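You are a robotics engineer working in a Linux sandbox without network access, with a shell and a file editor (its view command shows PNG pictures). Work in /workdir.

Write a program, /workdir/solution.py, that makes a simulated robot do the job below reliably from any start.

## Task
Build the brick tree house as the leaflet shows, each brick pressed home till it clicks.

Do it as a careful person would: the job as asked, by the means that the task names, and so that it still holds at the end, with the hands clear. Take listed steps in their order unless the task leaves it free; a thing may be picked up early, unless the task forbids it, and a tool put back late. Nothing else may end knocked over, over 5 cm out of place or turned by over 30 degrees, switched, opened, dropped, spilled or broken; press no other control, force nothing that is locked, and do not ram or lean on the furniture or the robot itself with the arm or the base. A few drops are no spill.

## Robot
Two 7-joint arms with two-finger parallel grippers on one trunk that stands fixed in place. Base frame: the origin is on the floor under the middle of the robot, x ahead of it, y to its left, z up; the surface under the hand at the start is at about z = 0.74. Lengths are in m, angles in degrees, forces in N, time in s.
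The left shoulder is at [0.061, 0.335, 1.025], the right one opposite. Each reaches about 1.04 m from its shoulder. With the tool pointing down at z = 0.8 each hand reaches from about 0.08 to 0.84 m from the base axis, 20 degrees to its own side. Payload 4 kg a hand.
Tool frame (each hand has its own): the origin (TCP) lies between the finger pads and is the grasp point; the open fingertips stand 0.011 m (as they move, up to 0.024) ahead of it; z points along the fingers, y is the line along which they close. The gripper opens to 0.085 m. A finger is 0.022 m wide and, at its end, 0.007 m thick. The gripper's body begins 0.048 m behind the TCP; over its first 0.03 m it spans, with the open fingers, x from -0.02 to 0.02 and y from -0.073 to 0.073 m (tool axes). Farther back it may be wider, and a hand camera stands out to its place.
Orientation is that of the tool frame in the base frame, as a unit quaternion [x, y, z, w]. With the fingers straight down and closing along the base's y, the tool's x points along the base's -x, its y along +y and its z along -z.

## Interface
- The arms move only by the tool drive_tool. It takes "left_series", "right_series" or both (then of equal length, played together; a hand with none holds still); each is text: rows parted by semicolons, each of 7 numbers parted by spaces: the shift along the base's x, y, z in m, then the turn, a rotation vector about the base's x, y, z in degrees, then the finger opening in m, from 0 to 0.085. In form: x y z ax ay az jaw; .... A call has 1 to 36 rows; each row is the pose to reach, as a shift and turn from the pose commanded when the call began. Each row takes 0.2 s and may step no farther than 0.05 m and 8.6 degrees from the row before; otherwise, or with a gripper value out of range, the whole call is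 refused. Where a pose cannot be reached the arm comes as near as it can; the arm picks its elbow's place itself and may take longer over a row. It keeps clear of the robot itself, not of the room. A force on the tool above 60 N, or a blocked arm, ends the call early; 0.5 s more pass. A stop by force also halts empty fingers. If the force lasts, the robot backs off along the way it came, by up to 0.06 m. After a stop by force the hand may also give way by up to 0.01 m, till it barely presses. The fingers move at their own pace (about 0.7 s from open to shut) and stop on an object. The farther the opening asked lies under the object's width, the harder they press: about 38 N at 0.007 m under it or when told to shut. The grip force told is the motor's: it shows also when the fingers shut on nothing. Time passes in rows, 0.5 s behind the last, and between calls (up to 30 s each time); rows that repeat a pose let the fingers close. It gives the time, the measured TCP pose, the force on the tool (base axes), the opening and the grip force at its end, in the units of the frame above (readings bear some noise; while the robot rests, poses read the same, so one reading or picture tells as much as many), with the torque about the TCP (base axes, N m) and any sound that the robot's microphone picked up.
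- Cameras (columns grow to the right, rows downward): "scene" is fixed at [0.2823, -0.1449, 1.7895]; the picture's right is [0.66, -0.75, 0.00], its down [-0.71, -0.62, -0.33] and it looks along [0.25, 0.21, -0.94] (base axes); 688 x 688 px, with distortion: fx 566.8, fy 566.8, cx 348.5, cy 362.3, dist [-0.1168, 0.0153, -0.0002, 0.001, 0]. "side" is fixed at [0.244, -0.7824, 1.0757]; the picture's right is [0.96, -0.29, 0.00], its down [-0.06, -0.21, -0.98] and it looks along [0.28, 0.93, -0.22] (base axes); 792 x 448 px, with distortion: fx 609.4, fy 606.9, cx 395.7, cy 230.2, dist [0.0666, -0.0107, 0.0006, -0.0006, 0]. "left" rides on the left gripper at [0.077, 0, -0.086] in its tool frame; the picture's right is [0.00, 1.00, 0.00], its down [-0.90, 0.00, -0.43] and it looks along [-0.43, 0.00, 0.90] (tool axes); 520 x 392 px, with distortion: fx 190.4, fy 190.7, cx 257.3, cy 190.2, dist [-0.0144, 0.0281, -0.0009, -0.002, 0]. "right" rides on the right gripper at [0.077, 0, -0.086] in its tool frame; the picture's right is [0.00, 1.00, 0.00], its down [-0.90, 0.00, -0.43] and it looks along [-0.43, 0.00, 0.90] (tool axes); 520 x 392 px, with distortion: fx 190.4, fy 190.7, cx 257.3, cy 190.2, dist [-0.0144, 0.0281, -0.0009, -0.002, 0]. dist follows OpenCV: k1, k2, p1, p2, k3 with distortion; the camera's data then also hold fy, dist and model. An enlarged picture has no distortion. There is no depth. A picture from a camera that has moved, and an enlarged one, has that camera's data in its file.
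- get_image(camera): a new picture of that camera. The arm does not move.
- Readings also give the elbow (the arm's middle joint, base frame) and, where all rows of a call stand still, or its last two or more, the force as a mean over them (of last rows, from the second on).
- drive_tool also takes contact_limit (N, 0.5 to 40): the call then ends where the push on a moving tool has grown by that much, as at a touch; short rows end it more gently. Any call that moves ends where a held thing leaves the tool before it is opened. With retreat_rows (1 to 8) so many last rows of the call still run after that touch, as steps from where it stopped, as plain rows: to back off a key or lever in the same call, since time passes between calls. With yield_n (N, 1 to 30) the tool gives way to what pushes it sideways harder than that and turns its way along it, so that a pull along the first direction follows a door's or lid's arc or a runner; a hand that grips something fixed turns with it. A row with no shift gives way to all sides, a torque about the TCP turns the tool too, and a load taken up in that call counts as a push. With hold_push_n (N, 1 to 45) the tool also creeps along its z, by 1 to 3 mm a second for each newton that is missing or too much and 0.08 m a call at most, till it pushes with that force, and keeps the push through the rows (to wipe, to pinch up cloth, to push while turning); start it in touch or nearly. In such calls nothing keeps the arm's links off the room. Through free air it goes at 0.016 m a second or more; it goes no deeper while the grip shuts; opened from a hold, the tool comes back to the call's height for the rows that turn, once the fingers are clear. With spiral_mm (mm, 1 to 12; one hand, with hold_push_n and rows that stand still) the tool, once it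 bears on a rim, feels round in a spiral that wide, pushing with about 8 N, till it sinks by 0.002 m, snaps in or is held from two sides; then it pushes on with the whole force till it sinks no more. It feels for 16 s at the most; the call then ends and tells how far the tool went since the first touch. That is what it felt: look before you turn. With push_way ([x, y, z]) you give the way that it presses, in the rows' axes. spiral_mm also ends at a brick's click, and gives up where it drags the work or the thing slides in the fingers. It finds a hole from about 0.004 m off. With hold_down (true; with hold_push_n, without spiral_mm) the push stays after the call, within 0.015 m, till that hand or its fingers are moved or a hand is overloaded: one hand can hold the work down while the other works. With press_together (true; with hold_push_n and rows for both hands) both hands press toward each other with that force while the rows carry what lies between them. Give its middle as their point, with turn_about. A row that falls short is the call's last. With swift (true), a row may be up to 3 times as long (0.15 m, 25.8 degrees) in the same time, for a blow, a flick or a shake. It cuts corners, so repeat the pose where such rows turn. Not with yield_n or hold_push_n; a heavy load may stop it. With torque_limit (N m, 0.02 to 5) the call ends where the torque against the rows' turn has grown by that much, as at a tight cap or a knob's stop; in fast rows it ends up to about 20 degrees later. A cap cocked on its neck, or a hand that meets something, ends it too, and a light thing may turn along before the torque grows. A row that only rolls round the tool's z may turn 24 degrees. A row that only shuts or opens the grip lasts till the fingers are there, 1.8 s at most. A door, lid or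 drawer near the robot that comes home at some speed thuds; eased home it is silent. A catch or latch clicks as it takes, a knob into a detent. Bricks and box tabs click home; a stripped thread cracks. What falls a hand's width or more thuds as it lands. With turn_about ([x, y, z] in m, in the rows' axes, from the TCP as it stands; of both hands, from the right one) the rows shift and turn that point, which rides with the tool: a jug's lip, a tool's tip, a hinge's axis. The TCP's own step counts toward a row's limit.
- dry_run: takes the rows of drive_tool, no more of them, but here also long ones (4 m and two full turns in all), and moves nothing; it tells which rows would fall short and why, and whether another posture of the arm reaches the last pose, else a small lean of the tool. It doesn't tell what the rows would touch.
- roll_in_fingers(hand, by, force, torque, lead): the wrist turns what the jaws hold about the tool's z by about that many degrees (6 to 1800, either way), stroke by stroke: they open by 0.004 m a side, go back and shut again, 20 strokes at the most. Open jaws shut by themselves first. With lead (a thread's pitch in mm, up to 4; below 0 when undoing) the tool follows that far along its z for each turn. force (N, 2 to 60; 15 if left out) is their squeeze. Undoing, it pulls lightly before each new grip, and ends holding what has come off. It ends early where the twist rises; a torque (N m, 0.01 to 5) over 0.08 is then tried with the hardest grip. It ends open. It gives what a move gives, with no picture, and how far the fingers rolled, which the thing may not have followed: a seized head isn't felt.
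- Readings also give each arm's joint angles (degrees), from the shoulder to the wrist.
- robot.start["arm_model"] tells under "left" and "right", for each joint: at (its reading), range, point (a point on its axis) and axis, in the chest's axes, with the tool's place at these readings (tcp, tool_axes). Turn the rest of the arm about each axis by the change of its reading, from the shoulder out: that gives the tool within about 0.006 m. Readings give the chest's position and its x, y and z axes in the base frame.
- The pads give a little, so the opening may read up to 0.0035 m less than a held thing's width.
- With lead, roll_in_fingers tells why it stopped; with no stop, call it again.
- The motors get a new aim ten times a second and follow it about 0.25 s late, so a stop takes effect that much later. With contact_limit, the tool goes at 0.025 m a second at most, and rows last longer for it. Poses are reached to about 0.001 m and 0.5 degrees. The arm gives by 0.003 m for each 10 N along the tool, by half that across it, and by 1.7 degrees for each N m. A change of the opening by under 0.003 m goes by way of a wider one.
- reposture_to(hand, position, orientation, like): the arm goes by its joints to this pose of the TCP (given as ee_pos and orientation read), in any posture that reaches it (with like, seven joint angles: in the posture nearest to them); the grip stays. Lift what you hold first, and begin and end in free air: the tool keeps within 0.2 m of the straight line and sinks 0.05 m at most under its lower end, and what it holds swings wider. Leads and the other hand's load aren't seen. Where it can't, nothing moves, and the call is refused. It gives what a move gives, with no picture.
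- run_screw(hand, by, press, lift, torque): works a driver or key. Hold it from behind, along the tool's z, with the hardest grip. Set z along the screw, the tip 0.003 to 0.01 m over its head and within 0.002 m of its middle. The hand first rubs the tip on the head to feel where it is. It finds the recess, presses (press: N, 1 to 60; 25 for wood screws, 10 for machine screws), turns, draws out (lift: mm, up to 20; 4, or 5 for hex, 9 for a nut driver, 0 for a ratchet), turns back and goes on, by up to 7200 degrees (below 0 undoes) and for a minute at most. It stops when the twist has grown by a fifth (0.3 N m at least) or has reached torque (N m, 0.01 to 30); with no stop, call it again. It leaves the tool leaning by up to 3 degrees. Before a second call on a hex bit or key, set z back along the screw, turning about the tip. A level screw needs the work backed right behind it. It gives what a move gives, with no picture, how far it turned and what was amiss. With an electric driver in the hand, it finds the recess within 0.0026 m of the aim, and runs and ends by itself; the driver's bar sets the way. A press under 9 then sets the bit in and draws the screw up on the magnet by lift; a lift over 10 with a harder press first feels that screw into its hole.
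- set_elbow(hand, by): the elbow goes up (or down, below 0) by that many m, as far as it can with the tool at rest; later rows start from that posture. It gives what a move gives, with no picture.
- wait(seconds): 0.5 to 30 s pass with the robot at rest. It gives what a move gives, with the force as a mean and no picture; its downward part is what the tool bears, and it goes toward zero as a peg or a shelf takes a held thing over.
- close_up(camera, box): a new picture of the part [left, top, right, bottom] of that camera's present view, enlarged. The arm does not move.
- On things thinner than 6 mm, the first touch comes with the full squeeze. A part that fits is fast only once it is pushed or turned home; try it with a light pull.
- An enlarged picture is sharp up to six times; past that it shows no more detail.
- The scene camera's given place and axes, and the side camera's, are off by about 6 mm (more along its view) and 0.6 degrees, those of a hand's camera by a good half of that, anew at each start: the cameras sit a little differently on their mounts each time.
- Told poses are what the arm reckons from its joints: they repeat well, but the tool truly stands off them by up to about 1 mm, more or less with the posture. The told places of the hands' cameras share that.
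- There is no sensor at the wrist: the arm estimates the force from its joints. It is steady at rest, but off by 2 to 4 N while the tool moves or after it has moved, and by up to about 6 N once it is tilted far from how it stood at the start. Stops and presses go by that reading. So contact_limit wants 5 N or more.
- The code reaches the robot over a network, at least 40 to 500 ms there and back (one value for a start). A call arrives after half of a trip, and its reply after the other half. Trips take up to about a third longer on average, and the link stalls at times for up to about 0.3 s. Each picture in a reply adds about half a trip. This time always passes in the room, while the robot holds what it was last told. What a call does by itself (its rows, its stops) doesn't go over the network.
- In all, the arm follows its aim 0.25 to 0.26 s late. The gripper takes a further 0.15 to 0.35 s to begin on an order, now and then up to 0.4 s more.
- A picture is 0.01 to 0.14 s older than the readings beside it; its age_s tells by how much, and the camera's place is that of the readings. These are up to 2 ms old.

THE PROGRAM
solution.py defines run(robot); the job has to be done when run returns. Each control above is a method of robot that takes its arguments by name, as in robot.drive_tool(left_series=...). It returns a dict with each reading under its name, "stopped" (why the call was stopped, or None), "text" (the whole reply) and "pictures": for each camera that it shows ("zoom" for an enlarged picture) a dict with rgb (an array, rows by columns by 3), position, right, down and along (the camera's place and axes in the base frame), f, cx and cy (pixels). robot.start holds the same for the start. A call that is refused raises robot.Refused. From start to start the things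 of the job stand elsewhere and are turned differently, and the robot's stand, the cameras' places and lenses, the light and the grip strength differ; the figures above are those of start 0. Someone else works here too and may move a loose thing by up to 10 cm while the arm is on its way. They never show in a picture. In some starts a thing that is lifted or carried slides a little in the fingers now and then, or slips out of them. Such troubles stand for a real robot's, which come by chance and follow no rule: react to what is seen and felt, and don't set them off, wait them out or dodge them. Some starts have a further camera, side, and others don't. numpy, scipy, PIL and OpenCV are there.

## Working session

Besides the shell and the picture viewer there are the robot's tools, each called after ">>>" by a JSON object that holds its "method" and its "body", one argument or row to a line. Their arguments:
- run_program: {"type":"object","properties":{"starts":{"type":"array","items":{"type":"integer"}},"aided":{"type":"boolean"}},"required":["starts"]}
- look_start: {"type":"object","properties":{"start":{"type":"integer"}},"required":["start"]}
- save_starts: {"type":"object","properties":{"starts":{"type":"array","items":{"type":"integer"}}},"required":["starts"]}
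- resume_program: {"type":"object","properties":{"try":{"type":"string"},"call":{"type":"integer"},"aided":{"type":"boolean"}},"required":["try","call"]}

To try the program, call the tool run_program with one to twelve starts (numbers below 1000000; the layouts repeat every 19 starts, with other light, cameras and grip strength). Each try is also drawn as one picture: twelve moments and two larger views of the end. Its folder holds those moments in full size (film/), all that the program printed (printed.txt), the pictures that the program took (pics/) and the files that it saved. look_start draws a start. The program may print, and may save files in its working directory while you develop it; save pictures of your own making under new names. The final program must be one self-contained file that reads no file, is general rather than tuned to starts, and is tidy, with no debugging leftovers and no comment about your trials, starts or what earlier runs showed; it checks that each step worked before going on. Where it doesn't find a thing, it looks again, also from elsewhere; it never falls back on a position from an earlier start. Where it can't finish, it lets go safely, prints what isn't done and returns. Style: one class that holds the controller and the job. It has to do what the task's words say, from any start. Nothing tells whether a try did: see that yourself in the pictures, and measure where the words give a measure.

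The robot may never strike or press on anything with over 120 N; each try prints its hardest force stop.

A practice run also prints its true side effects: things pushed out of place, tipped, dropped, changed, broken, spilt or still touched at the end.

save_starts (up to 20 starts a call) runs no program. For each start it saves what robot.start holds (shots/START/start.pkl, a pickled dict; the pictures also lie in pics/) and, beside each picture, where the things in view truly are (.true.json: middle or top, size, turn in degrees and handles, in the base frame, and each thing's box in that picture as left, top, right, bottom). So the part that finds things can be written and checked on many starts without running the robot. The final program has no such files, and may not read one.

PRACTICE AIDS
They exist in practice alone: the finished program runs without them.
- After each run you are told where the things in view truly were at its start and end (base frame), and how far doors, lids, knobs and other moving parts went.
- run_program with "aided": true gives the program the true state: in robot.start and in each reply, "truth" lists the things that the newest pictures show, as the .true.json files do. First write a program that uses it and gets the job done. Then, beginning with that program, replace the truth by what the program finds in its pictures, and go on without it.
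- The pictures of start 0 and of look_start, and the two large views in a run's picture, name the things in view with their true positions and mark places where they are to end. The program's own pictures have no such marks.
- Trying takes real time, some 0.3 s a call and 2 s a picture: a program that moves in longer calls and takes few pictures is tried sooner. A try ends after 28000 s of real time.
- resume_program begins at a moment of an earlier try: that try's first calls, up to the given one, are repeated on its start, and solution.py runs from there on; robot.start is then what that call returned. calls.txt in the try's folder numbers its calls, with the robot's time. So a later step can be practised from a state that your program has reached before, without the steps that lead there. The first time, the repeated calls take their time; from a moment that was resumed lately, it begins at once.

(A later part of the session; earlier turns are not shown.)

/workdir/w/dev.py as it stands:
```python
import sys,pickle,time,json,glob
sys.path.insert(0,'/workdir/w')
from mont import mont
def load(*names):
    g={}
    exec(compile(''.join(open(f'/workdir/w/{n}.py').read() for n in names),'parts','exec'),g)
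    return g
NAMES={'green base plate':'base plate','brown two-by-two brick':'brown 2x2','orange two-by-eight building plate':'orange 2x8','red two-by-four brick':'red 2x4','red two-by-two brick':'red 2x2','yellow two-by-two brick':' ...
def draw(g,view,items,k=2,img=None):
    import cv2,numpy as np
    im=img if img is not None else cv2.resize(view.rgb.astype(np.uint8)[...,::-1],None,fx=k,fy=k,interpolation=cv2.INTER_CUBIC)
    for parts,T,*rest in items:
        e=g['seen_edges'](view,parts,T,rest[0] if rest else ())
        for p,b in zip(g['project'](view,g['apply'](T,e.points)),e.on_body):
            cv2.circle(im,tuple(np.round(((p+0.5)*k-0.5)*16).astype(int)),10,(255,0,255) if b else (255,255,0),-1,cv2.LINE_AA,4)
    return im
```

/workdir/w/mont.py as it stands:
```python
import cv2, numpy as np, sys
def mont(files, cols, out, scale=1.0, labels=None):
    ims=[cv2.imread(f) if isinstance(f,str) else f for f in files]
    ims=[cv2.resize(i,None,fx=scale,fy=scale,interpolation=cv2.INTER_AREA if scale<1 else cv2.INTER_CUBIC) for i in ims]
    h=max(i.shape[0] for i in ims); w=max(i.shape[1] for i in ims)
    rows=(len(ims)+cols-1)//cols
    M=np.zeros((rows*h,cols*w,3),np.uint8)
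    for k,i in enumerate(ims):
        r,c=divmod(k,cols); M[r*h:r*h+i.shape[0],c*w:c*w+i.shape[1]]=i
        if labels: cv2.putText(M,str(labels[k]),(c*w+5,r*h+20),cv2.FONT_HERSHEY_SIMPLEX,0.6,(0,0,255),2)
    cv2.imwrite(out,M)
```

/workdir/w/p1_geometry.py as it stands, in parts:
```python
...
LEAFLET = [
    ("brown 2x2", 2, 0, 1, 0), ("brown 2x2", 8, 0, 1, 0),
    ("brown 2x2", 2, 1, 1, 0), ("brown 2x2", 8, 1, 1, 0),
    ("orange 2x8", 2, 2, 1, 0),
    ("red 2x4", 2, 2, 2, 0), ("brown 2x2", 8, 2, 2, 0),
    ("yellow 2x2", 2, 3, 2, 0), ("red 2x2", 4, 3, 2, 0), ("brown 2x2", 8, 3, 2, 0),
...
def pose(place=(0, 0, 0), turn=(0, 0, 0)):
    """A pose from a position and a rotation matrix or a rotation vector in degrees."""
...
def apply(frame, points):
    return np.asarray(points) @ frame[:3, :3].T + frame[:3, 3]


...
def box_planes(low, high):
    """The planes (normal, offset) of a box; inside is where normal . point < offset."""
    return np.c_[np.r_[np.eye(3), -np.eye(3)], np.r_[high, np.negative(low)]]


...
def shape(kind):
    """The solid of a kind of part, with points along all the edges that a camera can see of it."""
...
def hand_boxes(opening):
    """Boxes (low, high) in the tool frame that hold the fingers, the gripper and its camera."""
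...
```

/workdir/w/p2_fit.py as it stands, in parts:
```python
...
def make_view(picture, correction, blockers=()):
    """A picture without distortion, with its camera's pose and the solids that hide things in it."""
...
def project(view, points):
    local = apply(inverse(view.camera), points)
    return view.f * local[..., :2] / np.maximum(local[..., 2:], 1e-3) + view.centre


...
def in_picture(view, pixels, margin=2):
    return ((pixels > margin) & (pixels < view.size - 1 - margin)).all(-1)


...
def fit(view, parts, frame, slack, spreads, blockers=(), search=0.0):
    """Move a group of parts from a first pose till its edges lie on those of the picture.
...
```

>>> {"method": "run_program", "body": {
  "starts": [3,8,9,12,20,25],
  "aided": true
}}

```text
start 3: the program ran to its end; ended at 65 s after 37 calls; force stops 0; side effects: none; picture: runs/006_start3/film.png
truly, at the start (base frame, m): green base plate middle [0.656, 0.232, 0.756], turned -76.0 degrees; brown two-by-two brick middle [0.46, 0.556, 0.756], turned -55.0 degrees; brown two-by-two brick middle [0.467, 0.471, 0.758], turned -118.0 degrees; brown two-by-two brick middle [0.661, -0.153, 0.763], turned 44.0 degrees; brown two-by-two brick middle [0.559, 0.397, 0.763], turned 133.0 degrees; orange two-by-eight building plate middle [0.743, 0.052, 0.756], turned -130.0 degrees; red two-by-four brick middle [0.792, 0.19, 0.763], turned -134.0 degrees; brown two-by-two brick middle [0.734, 0.401, 0.763], turned -48.0 degrees; yellow two-by-two brick middle [0.635, 0.52, 0.763], turned -60.0 degrees; red two-by-two brick middle [0.466, -0.057, 0.757], turned 92.0 degrees; brown two-by-two brick middle [0.812, 0.368, 0.763], turned -32.0 degrees; blue two-by-two sloped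 brick middle [0.768, 0.472, 0.763], turned 2.0 degrees; blue two-by-two sloped brick middle [0.637, -0.079, 0.763], turned 25.0 degrees; green two-by-six brick middle [0.49, 0.167, 0.763], turned -19.0 degrees; light green two-by-four brick middle [0.521, -0.05, 0.763], turned 90.0 degrees; green two-by-two brick middle [0.569, -0.167, 0.763], turned -135.0 degrees
truly, at the end (base frame, m): green base plate middle [0.656, 0.232, 0.756], turned -76.0 degrees; brown two-by-two brick middle [0.46, 0.556, 0.756], turned -55.0 degrees; brown two-by-two brick middle [0.467, 0.471, 0.758], turned -118.0 degrees; brown two-by-two brick middle [0.661, -0.153, 0.763], turned 44.0 degrees; brown two-by-two brick middle [0.559, 0.397, 0.763], turned 133.0 degrees; orange two-by-eight building plate middle [0.743, 0.052, 0.756], turned -130.0 degrees; red two-by-four brick middle [0.792, 0.19, 0.763], turned -134.0 degrees; brown two-by-two brick middle [0.734, 0.401, 0.763], turned -48.0 degrees; yellow two-by-two brick middle [0.635, 0.52, 0.763], turned -60.0 degrees; red two-by-two brick middle [0.466, -0.057, 0.757], turned 92.0 degrees; brown two-by-two brick middle [0.812, 0.368, 0.763], turned -32.0 degrees; blue two-by-two sloped brick middle [0.768, 0.472, 0.763], turned 2.0 degrees; blue two-by-two sloped brick middle [0.637, -0.079, 0.763], turned 25.0 degrees; green two-by-six brick middle [0.49, 0.167, 0.763], turned -19.0 degrees; light green two-by-four brick middle [0.521, -0.05, 0.763], turned 90.0 degrees; green two-by-two brick middle [0.569, -0.167, 0.763], turned -135.0 degrees

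start 8: the program ran to its end; ended at 54 s after 35 calls; force stops 0; side effects: none; picture: runs/006_start8/film.png
truly, at the start (base frame, m): green base plate middle [0.634, 0.162, 0.756], turned -175.0 degrees; brown two-by-two brick middle [0.472, 0.34, 0.759], turned -55.0 degrees; brown two-by-two brick middle [0.621, 0.582, 0.763], turned 106.0 degrees; brown two-by-two brick middle [0.753, -0.178, 0.763], turned -30.0 degrees; brown two-by-two brick middle [0.833, 0.189, 0.763], turned -82.0 degrees; orange two-by-eight building plate middle [0.545, -0.194, 0.756], turned 103.0 degrees; red two-by-four brick middle [0.673, -0.189, 0.763], turned -166.0 degrees; brown two-by-two brick middle [0.463, 0.191, 0.752], turned -7.0 degrees; yellow two-by-two brick middle [0.472, 0.25, 0.759], turned 118.0 degrees; red two-by-two brick middle [0.713, -0.022, 0.763], turned -159.0 degrees; brown two-by-two brick middle [0.543, 0.322, 0.763], turned 64.0 degrees; blue two-by-two sloped brick middle [0.698, 0.529, 0.763], turned -71.0 degrees; blue two-by-two sloped brick middle [0.723, -0.277, 0.763], turned -50.0 degrees; green two-by-six brick middle [0.49, 0.415, 0.763], turned 147.0 degrees; light green two-by-four brick middle [0.785, 0.068, 0.763], turned -158.0 degrees; green two-by-two brick middle [0.668, 0.253, 0.763], turned 122.0 degrees
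truly, at the end (base frame, m): green base plate middle [0.634, 0.162, 0.756], turned -175.0 degrees; brown two-by-two brick middle [0.472, 0.34, 0.759], turned -55.0 degrees; brown two-by-two brick middle [0.621, 0.582, 0.763], turned 106.0 degrees; brown two-by-two brick middle [0.753, -0.178, 0.763], turned -30.0 degrees; brown two-by-two brick middle [0.833, 0.189, 0.763], turned -82.0 degrees; orange two-by-eight building plate middle [0.545, -0.194, 0.756], turned 103.0 degrees; red two-by-four brick middle [0.673, -0.189, 0.763], turned -166.0 degrees; brown two-by-two brick middle [0.463, 0.191, 0.752], turned -7.0 degrees; yellow two-by-two brick middle [0.472, 0.25, 0.759], turned 118.0 degrees; red two-by-two brick middle [0.713, -0.022, 0.763], turned -159.0 degrees; brown two-by-two brick middle [0.543, 0.322, 0.763], turned 64.0 degrees; blue two-by-two sloped brick middle [0.698, 0.529, 0.763], turned -71.0 degrees; blue two-by-two sloped brick middle [0.723, -0.277, 0.763], turned -50.0 degrees; green two-by-six brick middle [0.49, 0.415, 0.763], turned 147.0 degrees; light green two-by-four brick middle [0.785, 0.068, 0.763], turned -158.0 degrees; green two-by-two brick middle [0.668, 0.253, 0.763], turned 122.0 degrees

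start 9: the program ran to its end; ended at 57 s after 30 calls; force stops 0; side effects: none; picture: runs/006_start9/film.png
truly, at the start (base frame, m): green base plate middle [0.458, 0.05, 0.753], turned 80.0 degrees; brown two-by-two brick middle [0.74, 0.469, 0.763], turned 111.0 degrees; brown two-by-two brick middle [0.681, 0.293, 0.763], turned -106.0 degrees; brown two-by-two brick middle [0.463, -0.092, 0.752], turned 73.0 degrees; brown two-by-two brick middle [0.714, 0.091, 0.763], turned -60.0 degrees; orange two-by-eight building plate middle [0.785, -0.201, 0.756], turned 28.0 degrees; red two-by-four brick middle [0.719, 0.201, 0.763], turned 71.0 degrees; brown two-by-two brick middle [0.789, 0.179, 0.763], turned 78.0 degrees; yellow two-by-two brick middle [0.577, 0.243, 0.763], turned -80.0 degrees; red two-by-two brick middle [0.562, 0.044, 0.763], turned 90.0 degrees; brown two-by-two brick middle [0.487, 0.333, 0.763], turned -4.0 degrees; blue two-by-two sloped brick middle [0.803, 0.501, 0.763], turned -120.0 degrees; blue two-by-two sloped brick middle [0.628, -0.269, 0.763], turned 117.0 degrees; green two-by-six brick middle [0.645, 0.524, 0.763], turned -8.0 degrees; light green two-by-four brick middle [0.596, -0.02, 0.763], turned -87.0 degrees; green two-by-two brick middle [0.598, 0.13, 0.763], turned 62.0 degrees
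truly, at the end (base frame, m): green base plate middle [0.458, 0.05, 0.753], turned 80.0 degrees; brown two-by-two brick middle [0.74, 0.469, 0.763], turned 111.0 degrees; brown two-by-two brick middle [0.681, 0.293, 0.763], turned -106.0 degrees; brown two-by-two brick middle [0.463, -0.092, 0.752], turned 73.0 degrees; brown two-by-two brick middle [0.714, 0.091, 0.763], turned -60.0 degrees; orange two-by-eight building plate middle [0.785, -0.201, 0.756], turned 28.0 degrees; red two-by-four brick middle [0.719, 0.201, 0.763], turned 71.0 degrees; brown two-by-two brick middle [0.789, 0.179, 0.763], turned 78.0 degrees; yellow two-by-two brick middle [0.577, 0.243, 0.763], turned -80.0 degrees; red two-by-two brick middle [0.562, 0.044, 0.763], turned 90.0 degrees; brown two-by-two brick middle [0.487, 0.333, 0.763], turned -4.0 degrees; blue two-by-two sloped brick middle [0.803, 0.501, 0.763], turned -120.0 degrees; blue two-by-two sloped brick middle [0.628, -0.269, 0.763], turned 117.0 degrees; green two-by-six brick middle [0.645, 0.524, 0.763], turned -8.0 degrees; light green two-by-four brick middle [0.596, -0.02, 0.763], turned -87.0 degrees; green two-by-two brick middle [0.598, 0.13, 0.763], turned 62.0 degrees

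start 12: the program ran to its end; ended at 56 s after 32 calls; force stops 0; side effects: none; picture: runs/006_start12/film.png
truly, at the start (base frame, m): green base plate middle [0.843, 0.024, 0.755], turned -137.0 degrees; brown two-by-two brick middle [0.469, 0.312, 0.758], turned -126.0 degrees; brown two-by-two brick middle [0.664, 0.574, 0.763], turned -114.0 degrees; brown two-by-two brick middle [0.704, 0.063, 0.763], turned 126.0 degrees; brown two-by-two brick middle [0.761, 0.222, 0.763], turned 26.0 degrees; orange two-by-eight building plate middle [0.718, -0.155, 0.756], turned -154.0 degrees; red two-by-four brick middle [0.497, 0.171, 0.763], turned -147.0 degrees; brown two-by-two brick middle [0.632, 0.16, 0.763], turned 89.0 degrees; yellow two-by-two brick middle [0.533, 0.534, 0.763], turned 83.0 degrees; red two-by-two brick middle [0.611, -0.235, 0.763], turned -107.0 degrees; brown two-by-two brick middle [0.492, 0.448, 0.763], turned 81.0 degrees; blue two-by-two sloped brick middle [0.588, 0.228, 0.763], turned 155.0 degrees; blue two-by-two sloped brick middle [0.595, -0.162, 0.763], turned 83.0 degrees; green two-by-six brick middle [0.797, 0.574, 0.763], turned -98.0 degrees; light green two-by-four brick middle [0.61, 0.099, 0.763], turned 85.0 degrees; green two-by-two brick middle [0.487, -0.152, 0.763], turned 114.0 degrees
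truly, at the end (base frame, m): green base plate middle [0.843, 0.024, 0.755], turned -137.0 degrees; brown two-by-two brick middle [0.469, 0.312, 0.758], turned -126.0 degrees; brown two-by-two brick middle [0.664, 0.574, 0.763], turned -114.0 degrees; brown two-by-two brick middle [0.704, 0.063, 0.763], turned 126.0 degrees; brown two-by-two brick middle [0.761, 0.222, 0.763], turned 26.0 degrees; orange two-by-eight building plate middle [0.718, -0.155, 0.756], turned -154.0 degrees; red two-by-four brick middle [0.497, 0.171, 0.763], turned -147.0 degrees; brown two-by-two brick middle [0.632, 0.16, 0.763], turned 89.0 degrees; yellow two-by-two brick middle [0.533, 0.534, 0.763], turned 83.0 degrees; red two-by-two brick middle [0.611, -0.235, 0.763], turned -107.0 degrees; brown two-by-two brick middle [0.492, 0.448, 0.763], turned 81.0 degrees; blue two-by-two sloped brick middle [0.588, 0.228, 0.763], turned 155.0 degrees; blue two-by-two sloped brick middle [0.595, -0.162, 0.763], turned 83.0 degrees; green two-by-six brick middle [0.797, 0.574, 0.763], turned -98.0 degrees; light green two-by-four brick middle [0.61, 0.099, 0.763], turned 85.0 degrees; green two-by-two brick middle [0.487, -0.152, 0.763], turned 114.0 degrees

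start 20: the program ran to its end; ended at 53 s after 33 calls; force stops 0; side effects: none; picture: runs/006_start20/film.png
truly, at the start (base frame, m): green base plate middle [0.54, 0.252, 0.756], turned 4.0 degrees; brown two-by-two brick middle [0.733, 0.566, 0.763], turned -52.0 degrees; brown two-by-two brick middle [0.748, 0.258, 0.763], turned -56.0 degrees; brown two-by-two brick middle [0.704, -0.243, 0.763], turned -16.0 degrees; brown two-by-two brick middle [0.829, 0.206, 0.763], turned 75.0 degrees; orange two-by-eight building plate middle [0.617, -0.264, 0.756], turned -97.0 degrees; red two-by-four brick middle [0.477, -0.036, 0.761], turned -50.0 degrees; brown two-by-two brick middle [0.461, 0.115, 0.752], turned 5.0 degrees; yellow two-by-two brick middle [0.713, 0.353, 0.763], turned -13.0 degrees; red two-by-two brick middle [0.765, -0.064, 0.763], turned 96.0 degrees; brown two-by-two brick middle [0.566, 0.54, 0.763], turned -101.0 degrees; blue two-by-two sloped brick middle [0.493, 0.369, 0.763], turned -120.0 degrees; blue two-by-two sloped brick middle [0.684, -0.16, 0.763], turned 161.0 degrees; green two-by-six brick middle [0.734, 0.088, 0.763], turned -34.0 degrees; light green two-by-four brick middle [0.542, 0.098, 0.763], turned 126.0 degrees; green two-by-two brick middle [0.617, 0.027, 0.763], turned -28.0 degrees
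truly, at the end (base frame, m): green base plate middle [0.54, 0.252, 0.756], turned 4.0 degrees; brown two-by-two brick middle [0.733, 0.566, 0.763], turned -52.0 degrees; brown two-by-two brick middle [0.748, 0.258, 0.763], turned -56.0 degrees; brown two-by-two brick middle [0.704, -0.243, 0.763], turned -16.0 degrees; brown two-by-two brick middle [0.829, 0.206, 0.763], turned 75.0 degrees; orange two-by-eight building plate middle [0.617, -0.264, 0.756], turned -97.0 degrees; red two-by-four brick middle [0.477, -0.036, 0.761], turned -50.0 degrees; brown two-by-two brick middle [0.461, 0.115, 0.752], turned 5.0 degrees; yellow two-by-two brick middle [0.713, 0.353, 0.763], turned -13.0 degrees; red two-by-two brick middle [0.765, -0.064, 0.763], turned 96.0 degrees; brown two-by-two brick middle [0.566, 0.54, 0.763], turned -101.0 degrees; blue two-by-two sloped brick middle [0.493, 0.369, 0.763], turned -120.0 degrees; blue two-by-two sloped brick middle [0.684, -0.16, 0.763], turned 161.0 degrees; green two-by-six brick middle [0.734, 0.088, 0.763], turned -34.0 degrees; light green two-by-four brick middle [0.542, 0.098, 0.763], turned 126.0 degrees; green two-by-two brick middle [0.617, 0.027, 0.763], turned -28.0 degrees

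start 25: the program ran to its end; ended at 52 s after 33 calls; force stops 0; side effects: none; picture: runs/006_start25/film.png
truly, at the start (base frame, m): green base plate middle [0.551, 0.22, 0.756], turned 122.0 degrees; brown two-by-two brick middle [0.476, 0.461, 0.76], turned 132.0 degrees; brown two-by-two brick middle [0.662, 0.5, 0.763], turned 63.0 degrees; brown two-by-two brick middle [0.49, -0.069, 0.763], turned 50.0 degrees; brown two-by-two brick middle [0.563, 0.409, 0.763], turned 126.0 degrees; orange two-by-eight building plate middle [0.718, -0.032, 0.756], turned -102.0 degrees; red two-by-four brick middle [0.613, 0.059, 0.763], turned -35.0 degrees; brown two-by-two brick middle [0.652, 0.619, 0.763], turned -20.0 degrees; yellow two-by-two brick middle [0.501, 0.542, 0.763], turned 151.0 degrees; red two-by-two brick middle [0.604, -0.188, 0.763], turned -5.0 degrees; brown two-by-two brick middle [0.739, 0.485, 0.763], turned -5.0 degrees; blue two-by-two sloped brick middle [0.716, 0.632, 0.763], turned -108.0 degrees; blue two-by-two sloped brick middle [0.796, 0.102, 0.763], turned -119.0 degrees; green two-by-six brick middle [0.672, 0.411, 0.763], turned -30.0 degrees; light green two-by-four brick middle [0.626, -0.106, 0.763], turned -64.0 degrees; green two-by-two brick middle [0.746, 0.286, 0.763], turned 93.0 degrees
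truly, at the end (base frame, m): green base plate middle [0.551, 0.22, 0.756], turned 122.0 degrees; brown two-by-two brick middle [0.476, 0.461, 0.76], turned 132.0 degrees; brown two-by-two brick middle [0.662, 0.5, 0.763], turned 63.0 degrees; brown two-by-two brick middle [0.49, -0.069, 0.763], turned 50.0 degrees; brown two-by-two brick middle [0.563, 0.409, 0.763], turned 126.0 degrees; orange two-by-eight building plate middle [0.718, -0.032, 0.756], turned -102.0 degrees; red two-by-four brick middle [0.613, 0.059, 0.763], turned -35.0 degrees; brown two-by-two brick middle [0.652, 0.619, 0.763], turned -20.0 degrees; yellow two-by-two brick middle [0.501, 0.542, 0.763], turned 151.0 degrees; red two-by-two brick middle [0.604, -0.188, 0.763], turned -5.0 degrees; brown two-by-two brick middle [0.739, 0.485, 0.763], turned -5.0 degrees; blue two-by-two sloped brick middle [0.716, 0.632, 0.763], turned -108.0 degrees; blue two-by-two sloped brick middle [0.796, 0.102, 0.763], turned -119.0 degrees; green two-by-six brick middle [0.672, 0.411, 0.763], turned -30.0 degrees; light green two-by-four brick middle [0.626, -0.106, 0.763], turned -64.0 degrees; green two-by-two brick middle [0.746, 0.286, 0.763], turned 93.0 degrees
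```

```bash
cd /workdir; ls runs
```

```text
002_start0
003_start0
004_start0
005_start0
006_start12
006_start20
006_start25
006_start3
006_start8
006_start9
```

```bash
cd /workdir
cat runs/006_*/printed.txt | head; cd w; cat > t3.py <<'E'
from dev import *
import numpy as np
D={s:pickle.load(open(f'/workdir/runs/006_start{s}/log.pkl','rb')) for s in (3,8,9,12,20,25)}
ims=[]
for s,k in ((3,slice(4,8)),(12,slice(0,4)),(25,slice(4,8))):
    ims+=[e['pic']['rgb'][...,::-1] for e in D[s]['log'] if e['tag']=='survey'][k]
ims+=[e['pic']['rgb'][...,::-1] for s in (3,9) for e in D[s]['log'] if e['tag']=='pads']
mont(ims,4,'m1.png',0.9)
E
python3 t3.py
```

```text
(no output)
```

View /workdir/w/m1.png

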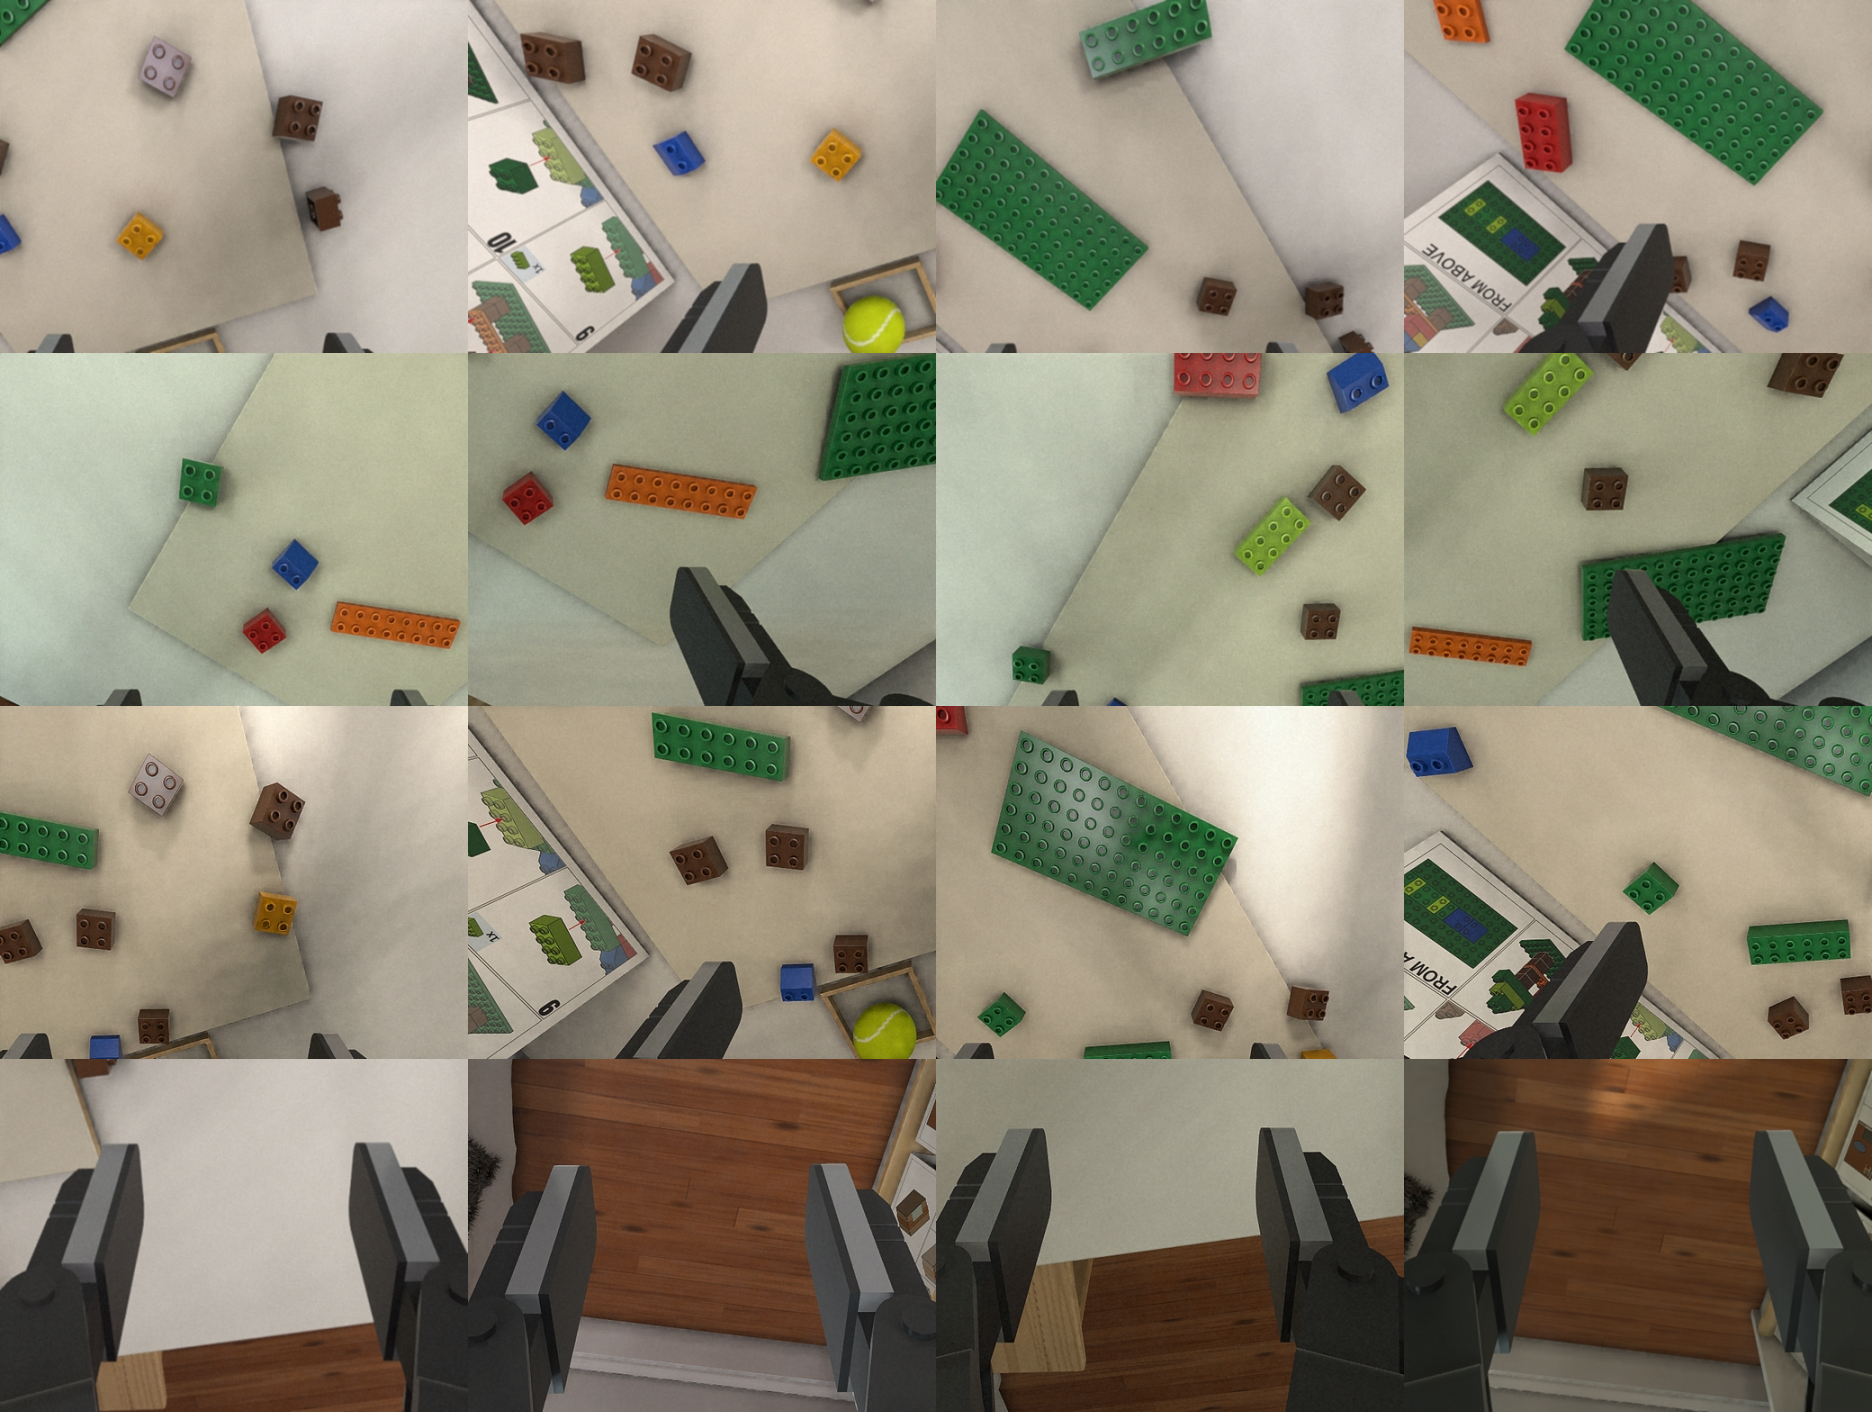

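```bash
cd /workdir/w; cat > t4.py <<'E'
from dev import *
g=load('p1_geometry','p2_fit'); globals().update(g)
np.set_printoptions(precision=2,suppress=True,linewidth=200)
D={s:pickle.load(open(f'/workdir/runs/006_start{s}/log.pkl','rb')) for s in (3,8,9,12,20,25)}
S={}
for s,d in D.items():
  for e in d['log']:
    if e['tag']=='pads': continue
    v=make_view(e['pic'],np.eye(4),[(box_planes(*b),e['tool'],-0.003) for b in hand_boxes(e['jaw'])])
    rgb=v.rgb; bg=np.median(rgb.reshape(-1,3),0)
    sat=1-(rgb/bg).min(2)/(rgb/bg).max(2).clip(1e-3); ok=(sat<0.25)&((rgb/bg).max(2)>0.6)&(rgb.max(2)<250); bg=np.median(rgb[ok],0)
    rel=rgb/bg*(1,0.97,0.88)
    for t in d['truth']:
        if t['tilt']: continue
        k=NAMES[t['name']]; T=pose((*t['centre'][:2],t['foot_top_z'][0]),(0,0,t['yaw']))
        if not in_picture(v,project(v,apply(T,shape(k).outline))).all(): continue
        r=fit(v,[(k,np.eye(4))],T,(.01,.01,.005,2,2,5),(.002,.0015,.001,.0007,.0005,.0003),search=0.009)
        if r.count<80: continue
        m=np.zeros(rgb.shape[:2],np.uint8); cv2.fillConvexPoly(m,cv2.convexHull(project(v,apply(r.pose,shape(k).body)).astype(np.int32)),1); m=cv2.erode(m,np.ones((5,5)))>0
        hsv=cv2.cvtColor(rel.astype(np.float32),cv2.COLOR_RGB2HSV)[m]; hsv[:,0]=(hsv[:,0]+60)%360-60
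        S.setdefault(shape(k).colour,[]).append(np.r_[np.percentile(hsv,[10,50,90],axis=0).T.ravel(),r.score])
for c,a in S.items():
    a=np.array(a); print(c,len(a),'cols: h10 h50 h90 s10 s50 s90 v10 v50 v90 score'); print(np.percentile(a,[0,5,50,95,100],axis=0))
E
python3 t4.py
```

```text
(no output)
```

```bash
cd /workdir/w; sed -i "s/hand_boxes(e\['jaw'\])/hand_boxes(e['jaw'])[:8]/" t4.py; python3 t4.py
```

```text
brown 66 cols: h10 h50 h90 s10 s50 s90 v10 v50 v90 score
[[-32.28 -11.84   9.25   0.04   0.08   0.16   0.21   0.29   0.36   0.53]
 [  7.81  17.83  23.81   0.09   0.21   0.42   0.23   0.32   0.42   0.63]
 [ 20.57  23.98  28.47   0.34   0.53   0.63   0.28   0.39   0.48   0.74]
 [ 22.8   25.19  31.11   0.47   0.6    0.76   0.35   0.46   0.58   0.82]
 [ 23.28  30.74  49.25   0.49   0.63   0.8    0.6    0.87   0.99   0.85]]
blue 26 cols: h10 h50 h90 s10 s50 s90 v10 v50 v90 score
[[218.52 220.83 222.12   0.19   0.35   0.63   0.37   0.58   0.69   0.64]
 [218.86 220.86 222.39   0.31   0.57   0.66   0.41   0.63   0.7    0.68]
 [220.78 222.18 224.67   0.54   0.69   0.79   0.51   0.72   0.8    0.76]
 [222.18 224.32 229.37   0.67   0.76   0.82   0.64   0.82   0.92   0.85]
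 [222.7  226.6  231.97   0.69   0.77   0.86   0.66   0.84   1.02   0.87]]
green 28 cols: h10 h50 h90 s10 s50 s90 v10 v50 v90 score
[[106.34 129.81 133.62   0.05   0.33   0.48   0.26   0.42   0.51   0.59]
 [110.63 131.79 134.46   0.18   0.36   0.57   0.28   0.43   0.56   0.62]
 [121.48 134.63 136.87   0.34   0.57   0.68   0.37   0.52   0.63   0.73]
 [131.61 137.45 149.31   0.45   0.67   0.79   0.44   0.61   0.76   0.83]
 [133.11 138.7  199.35   0.47   0.69   0.83   0.49   0.62   0.85   0.86]]
light green 11 cols: h10 h50 h90 s10 s50 s90 v10 v50 v90 score
[[73.98 76.54 78.26  0.3   0.47  0.59  0.41  0.65  0.82  0.6 ]
 [74.16 76.67 78.32  0.36  0.5   0.62  0.42  0.66  0.82  0.62]
 [75.36 78.07 79.72  0.51  0.65  0.75  0.56  0.81  0.94  0.74]
 [77.65 79.12 80.45  0.55  0.69  0.86  0.7   0.89  1.01  0.81]
 [77.79 79.18 80.64  0.56  0.7   0.89  0.74  0.91  1.01  0.83]]
orange 11 cols: h10 h50 h90 s10 s50 s90 v10 v50 v90 score
[[15.88 19.05 22.27  0.07  0.72  0.88  0.57  0.84  0.95  0.6 ]
 [17.26 20.17 22.38  0.28  0.76  0.89  0.59  0.87  0.98  0.61]
 [20.57 22.13 23.28  0.76  0.85  0.95  0.66  0.94  1.06  0.73]
 [21.1  22.52 30.76  0.78  0.87  0.99  0.71  0.99  1.16  0.82]
 [21.12 22.7  37.5   0.79  0.87  1.    0.72  1.    1.21  0.83]]
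red 21 cols: h10 h50 h90 s10 s50 s90 v10 v50 v90 score
[[-1.98 -0.34  1.97  0.24  0.42  0.61  0.31  0.53  0.7   0.59]
 [-1.8   0.03  2.27  0.33  0.43  0.62  0.44  0.66  0.74  0.59]
 [ 0.79  2.08  6.72  0.55  0.76  0.85  0.55  0.75  0.85  0.76]
 [ 1.38  2.94 11.33  0.65  0.8   0.91  0.66  0.86  0.98  0.84]
 [ 1.44  3.41 25.13  0.7   0.81  0.92  0.68  0.88  1.    0.89]]
yellow 6 cols: h10 h50 h90 s10 s50 s90 v10 v50 v90 score
[[33.78 36.75 38.88  0.61  0.76  0.94  0.47  0.7   0.83  0.66]
 [33.93 36.94 38.95  0.61  0.79  0.94  0.51  0.71  0.85  0.67]
 [37.   38.41 39.64  0.7   0.9   0.98  0.71  0.9   0.99  0.71]
 [38.1  40.08 41.19  0.73  0.92  1.    0.79  0.94  1.07  0.74]
 [38.19 40.29 41.44  0.73  0.92  1.    0.79  0.94  1.08  0.74]]
```

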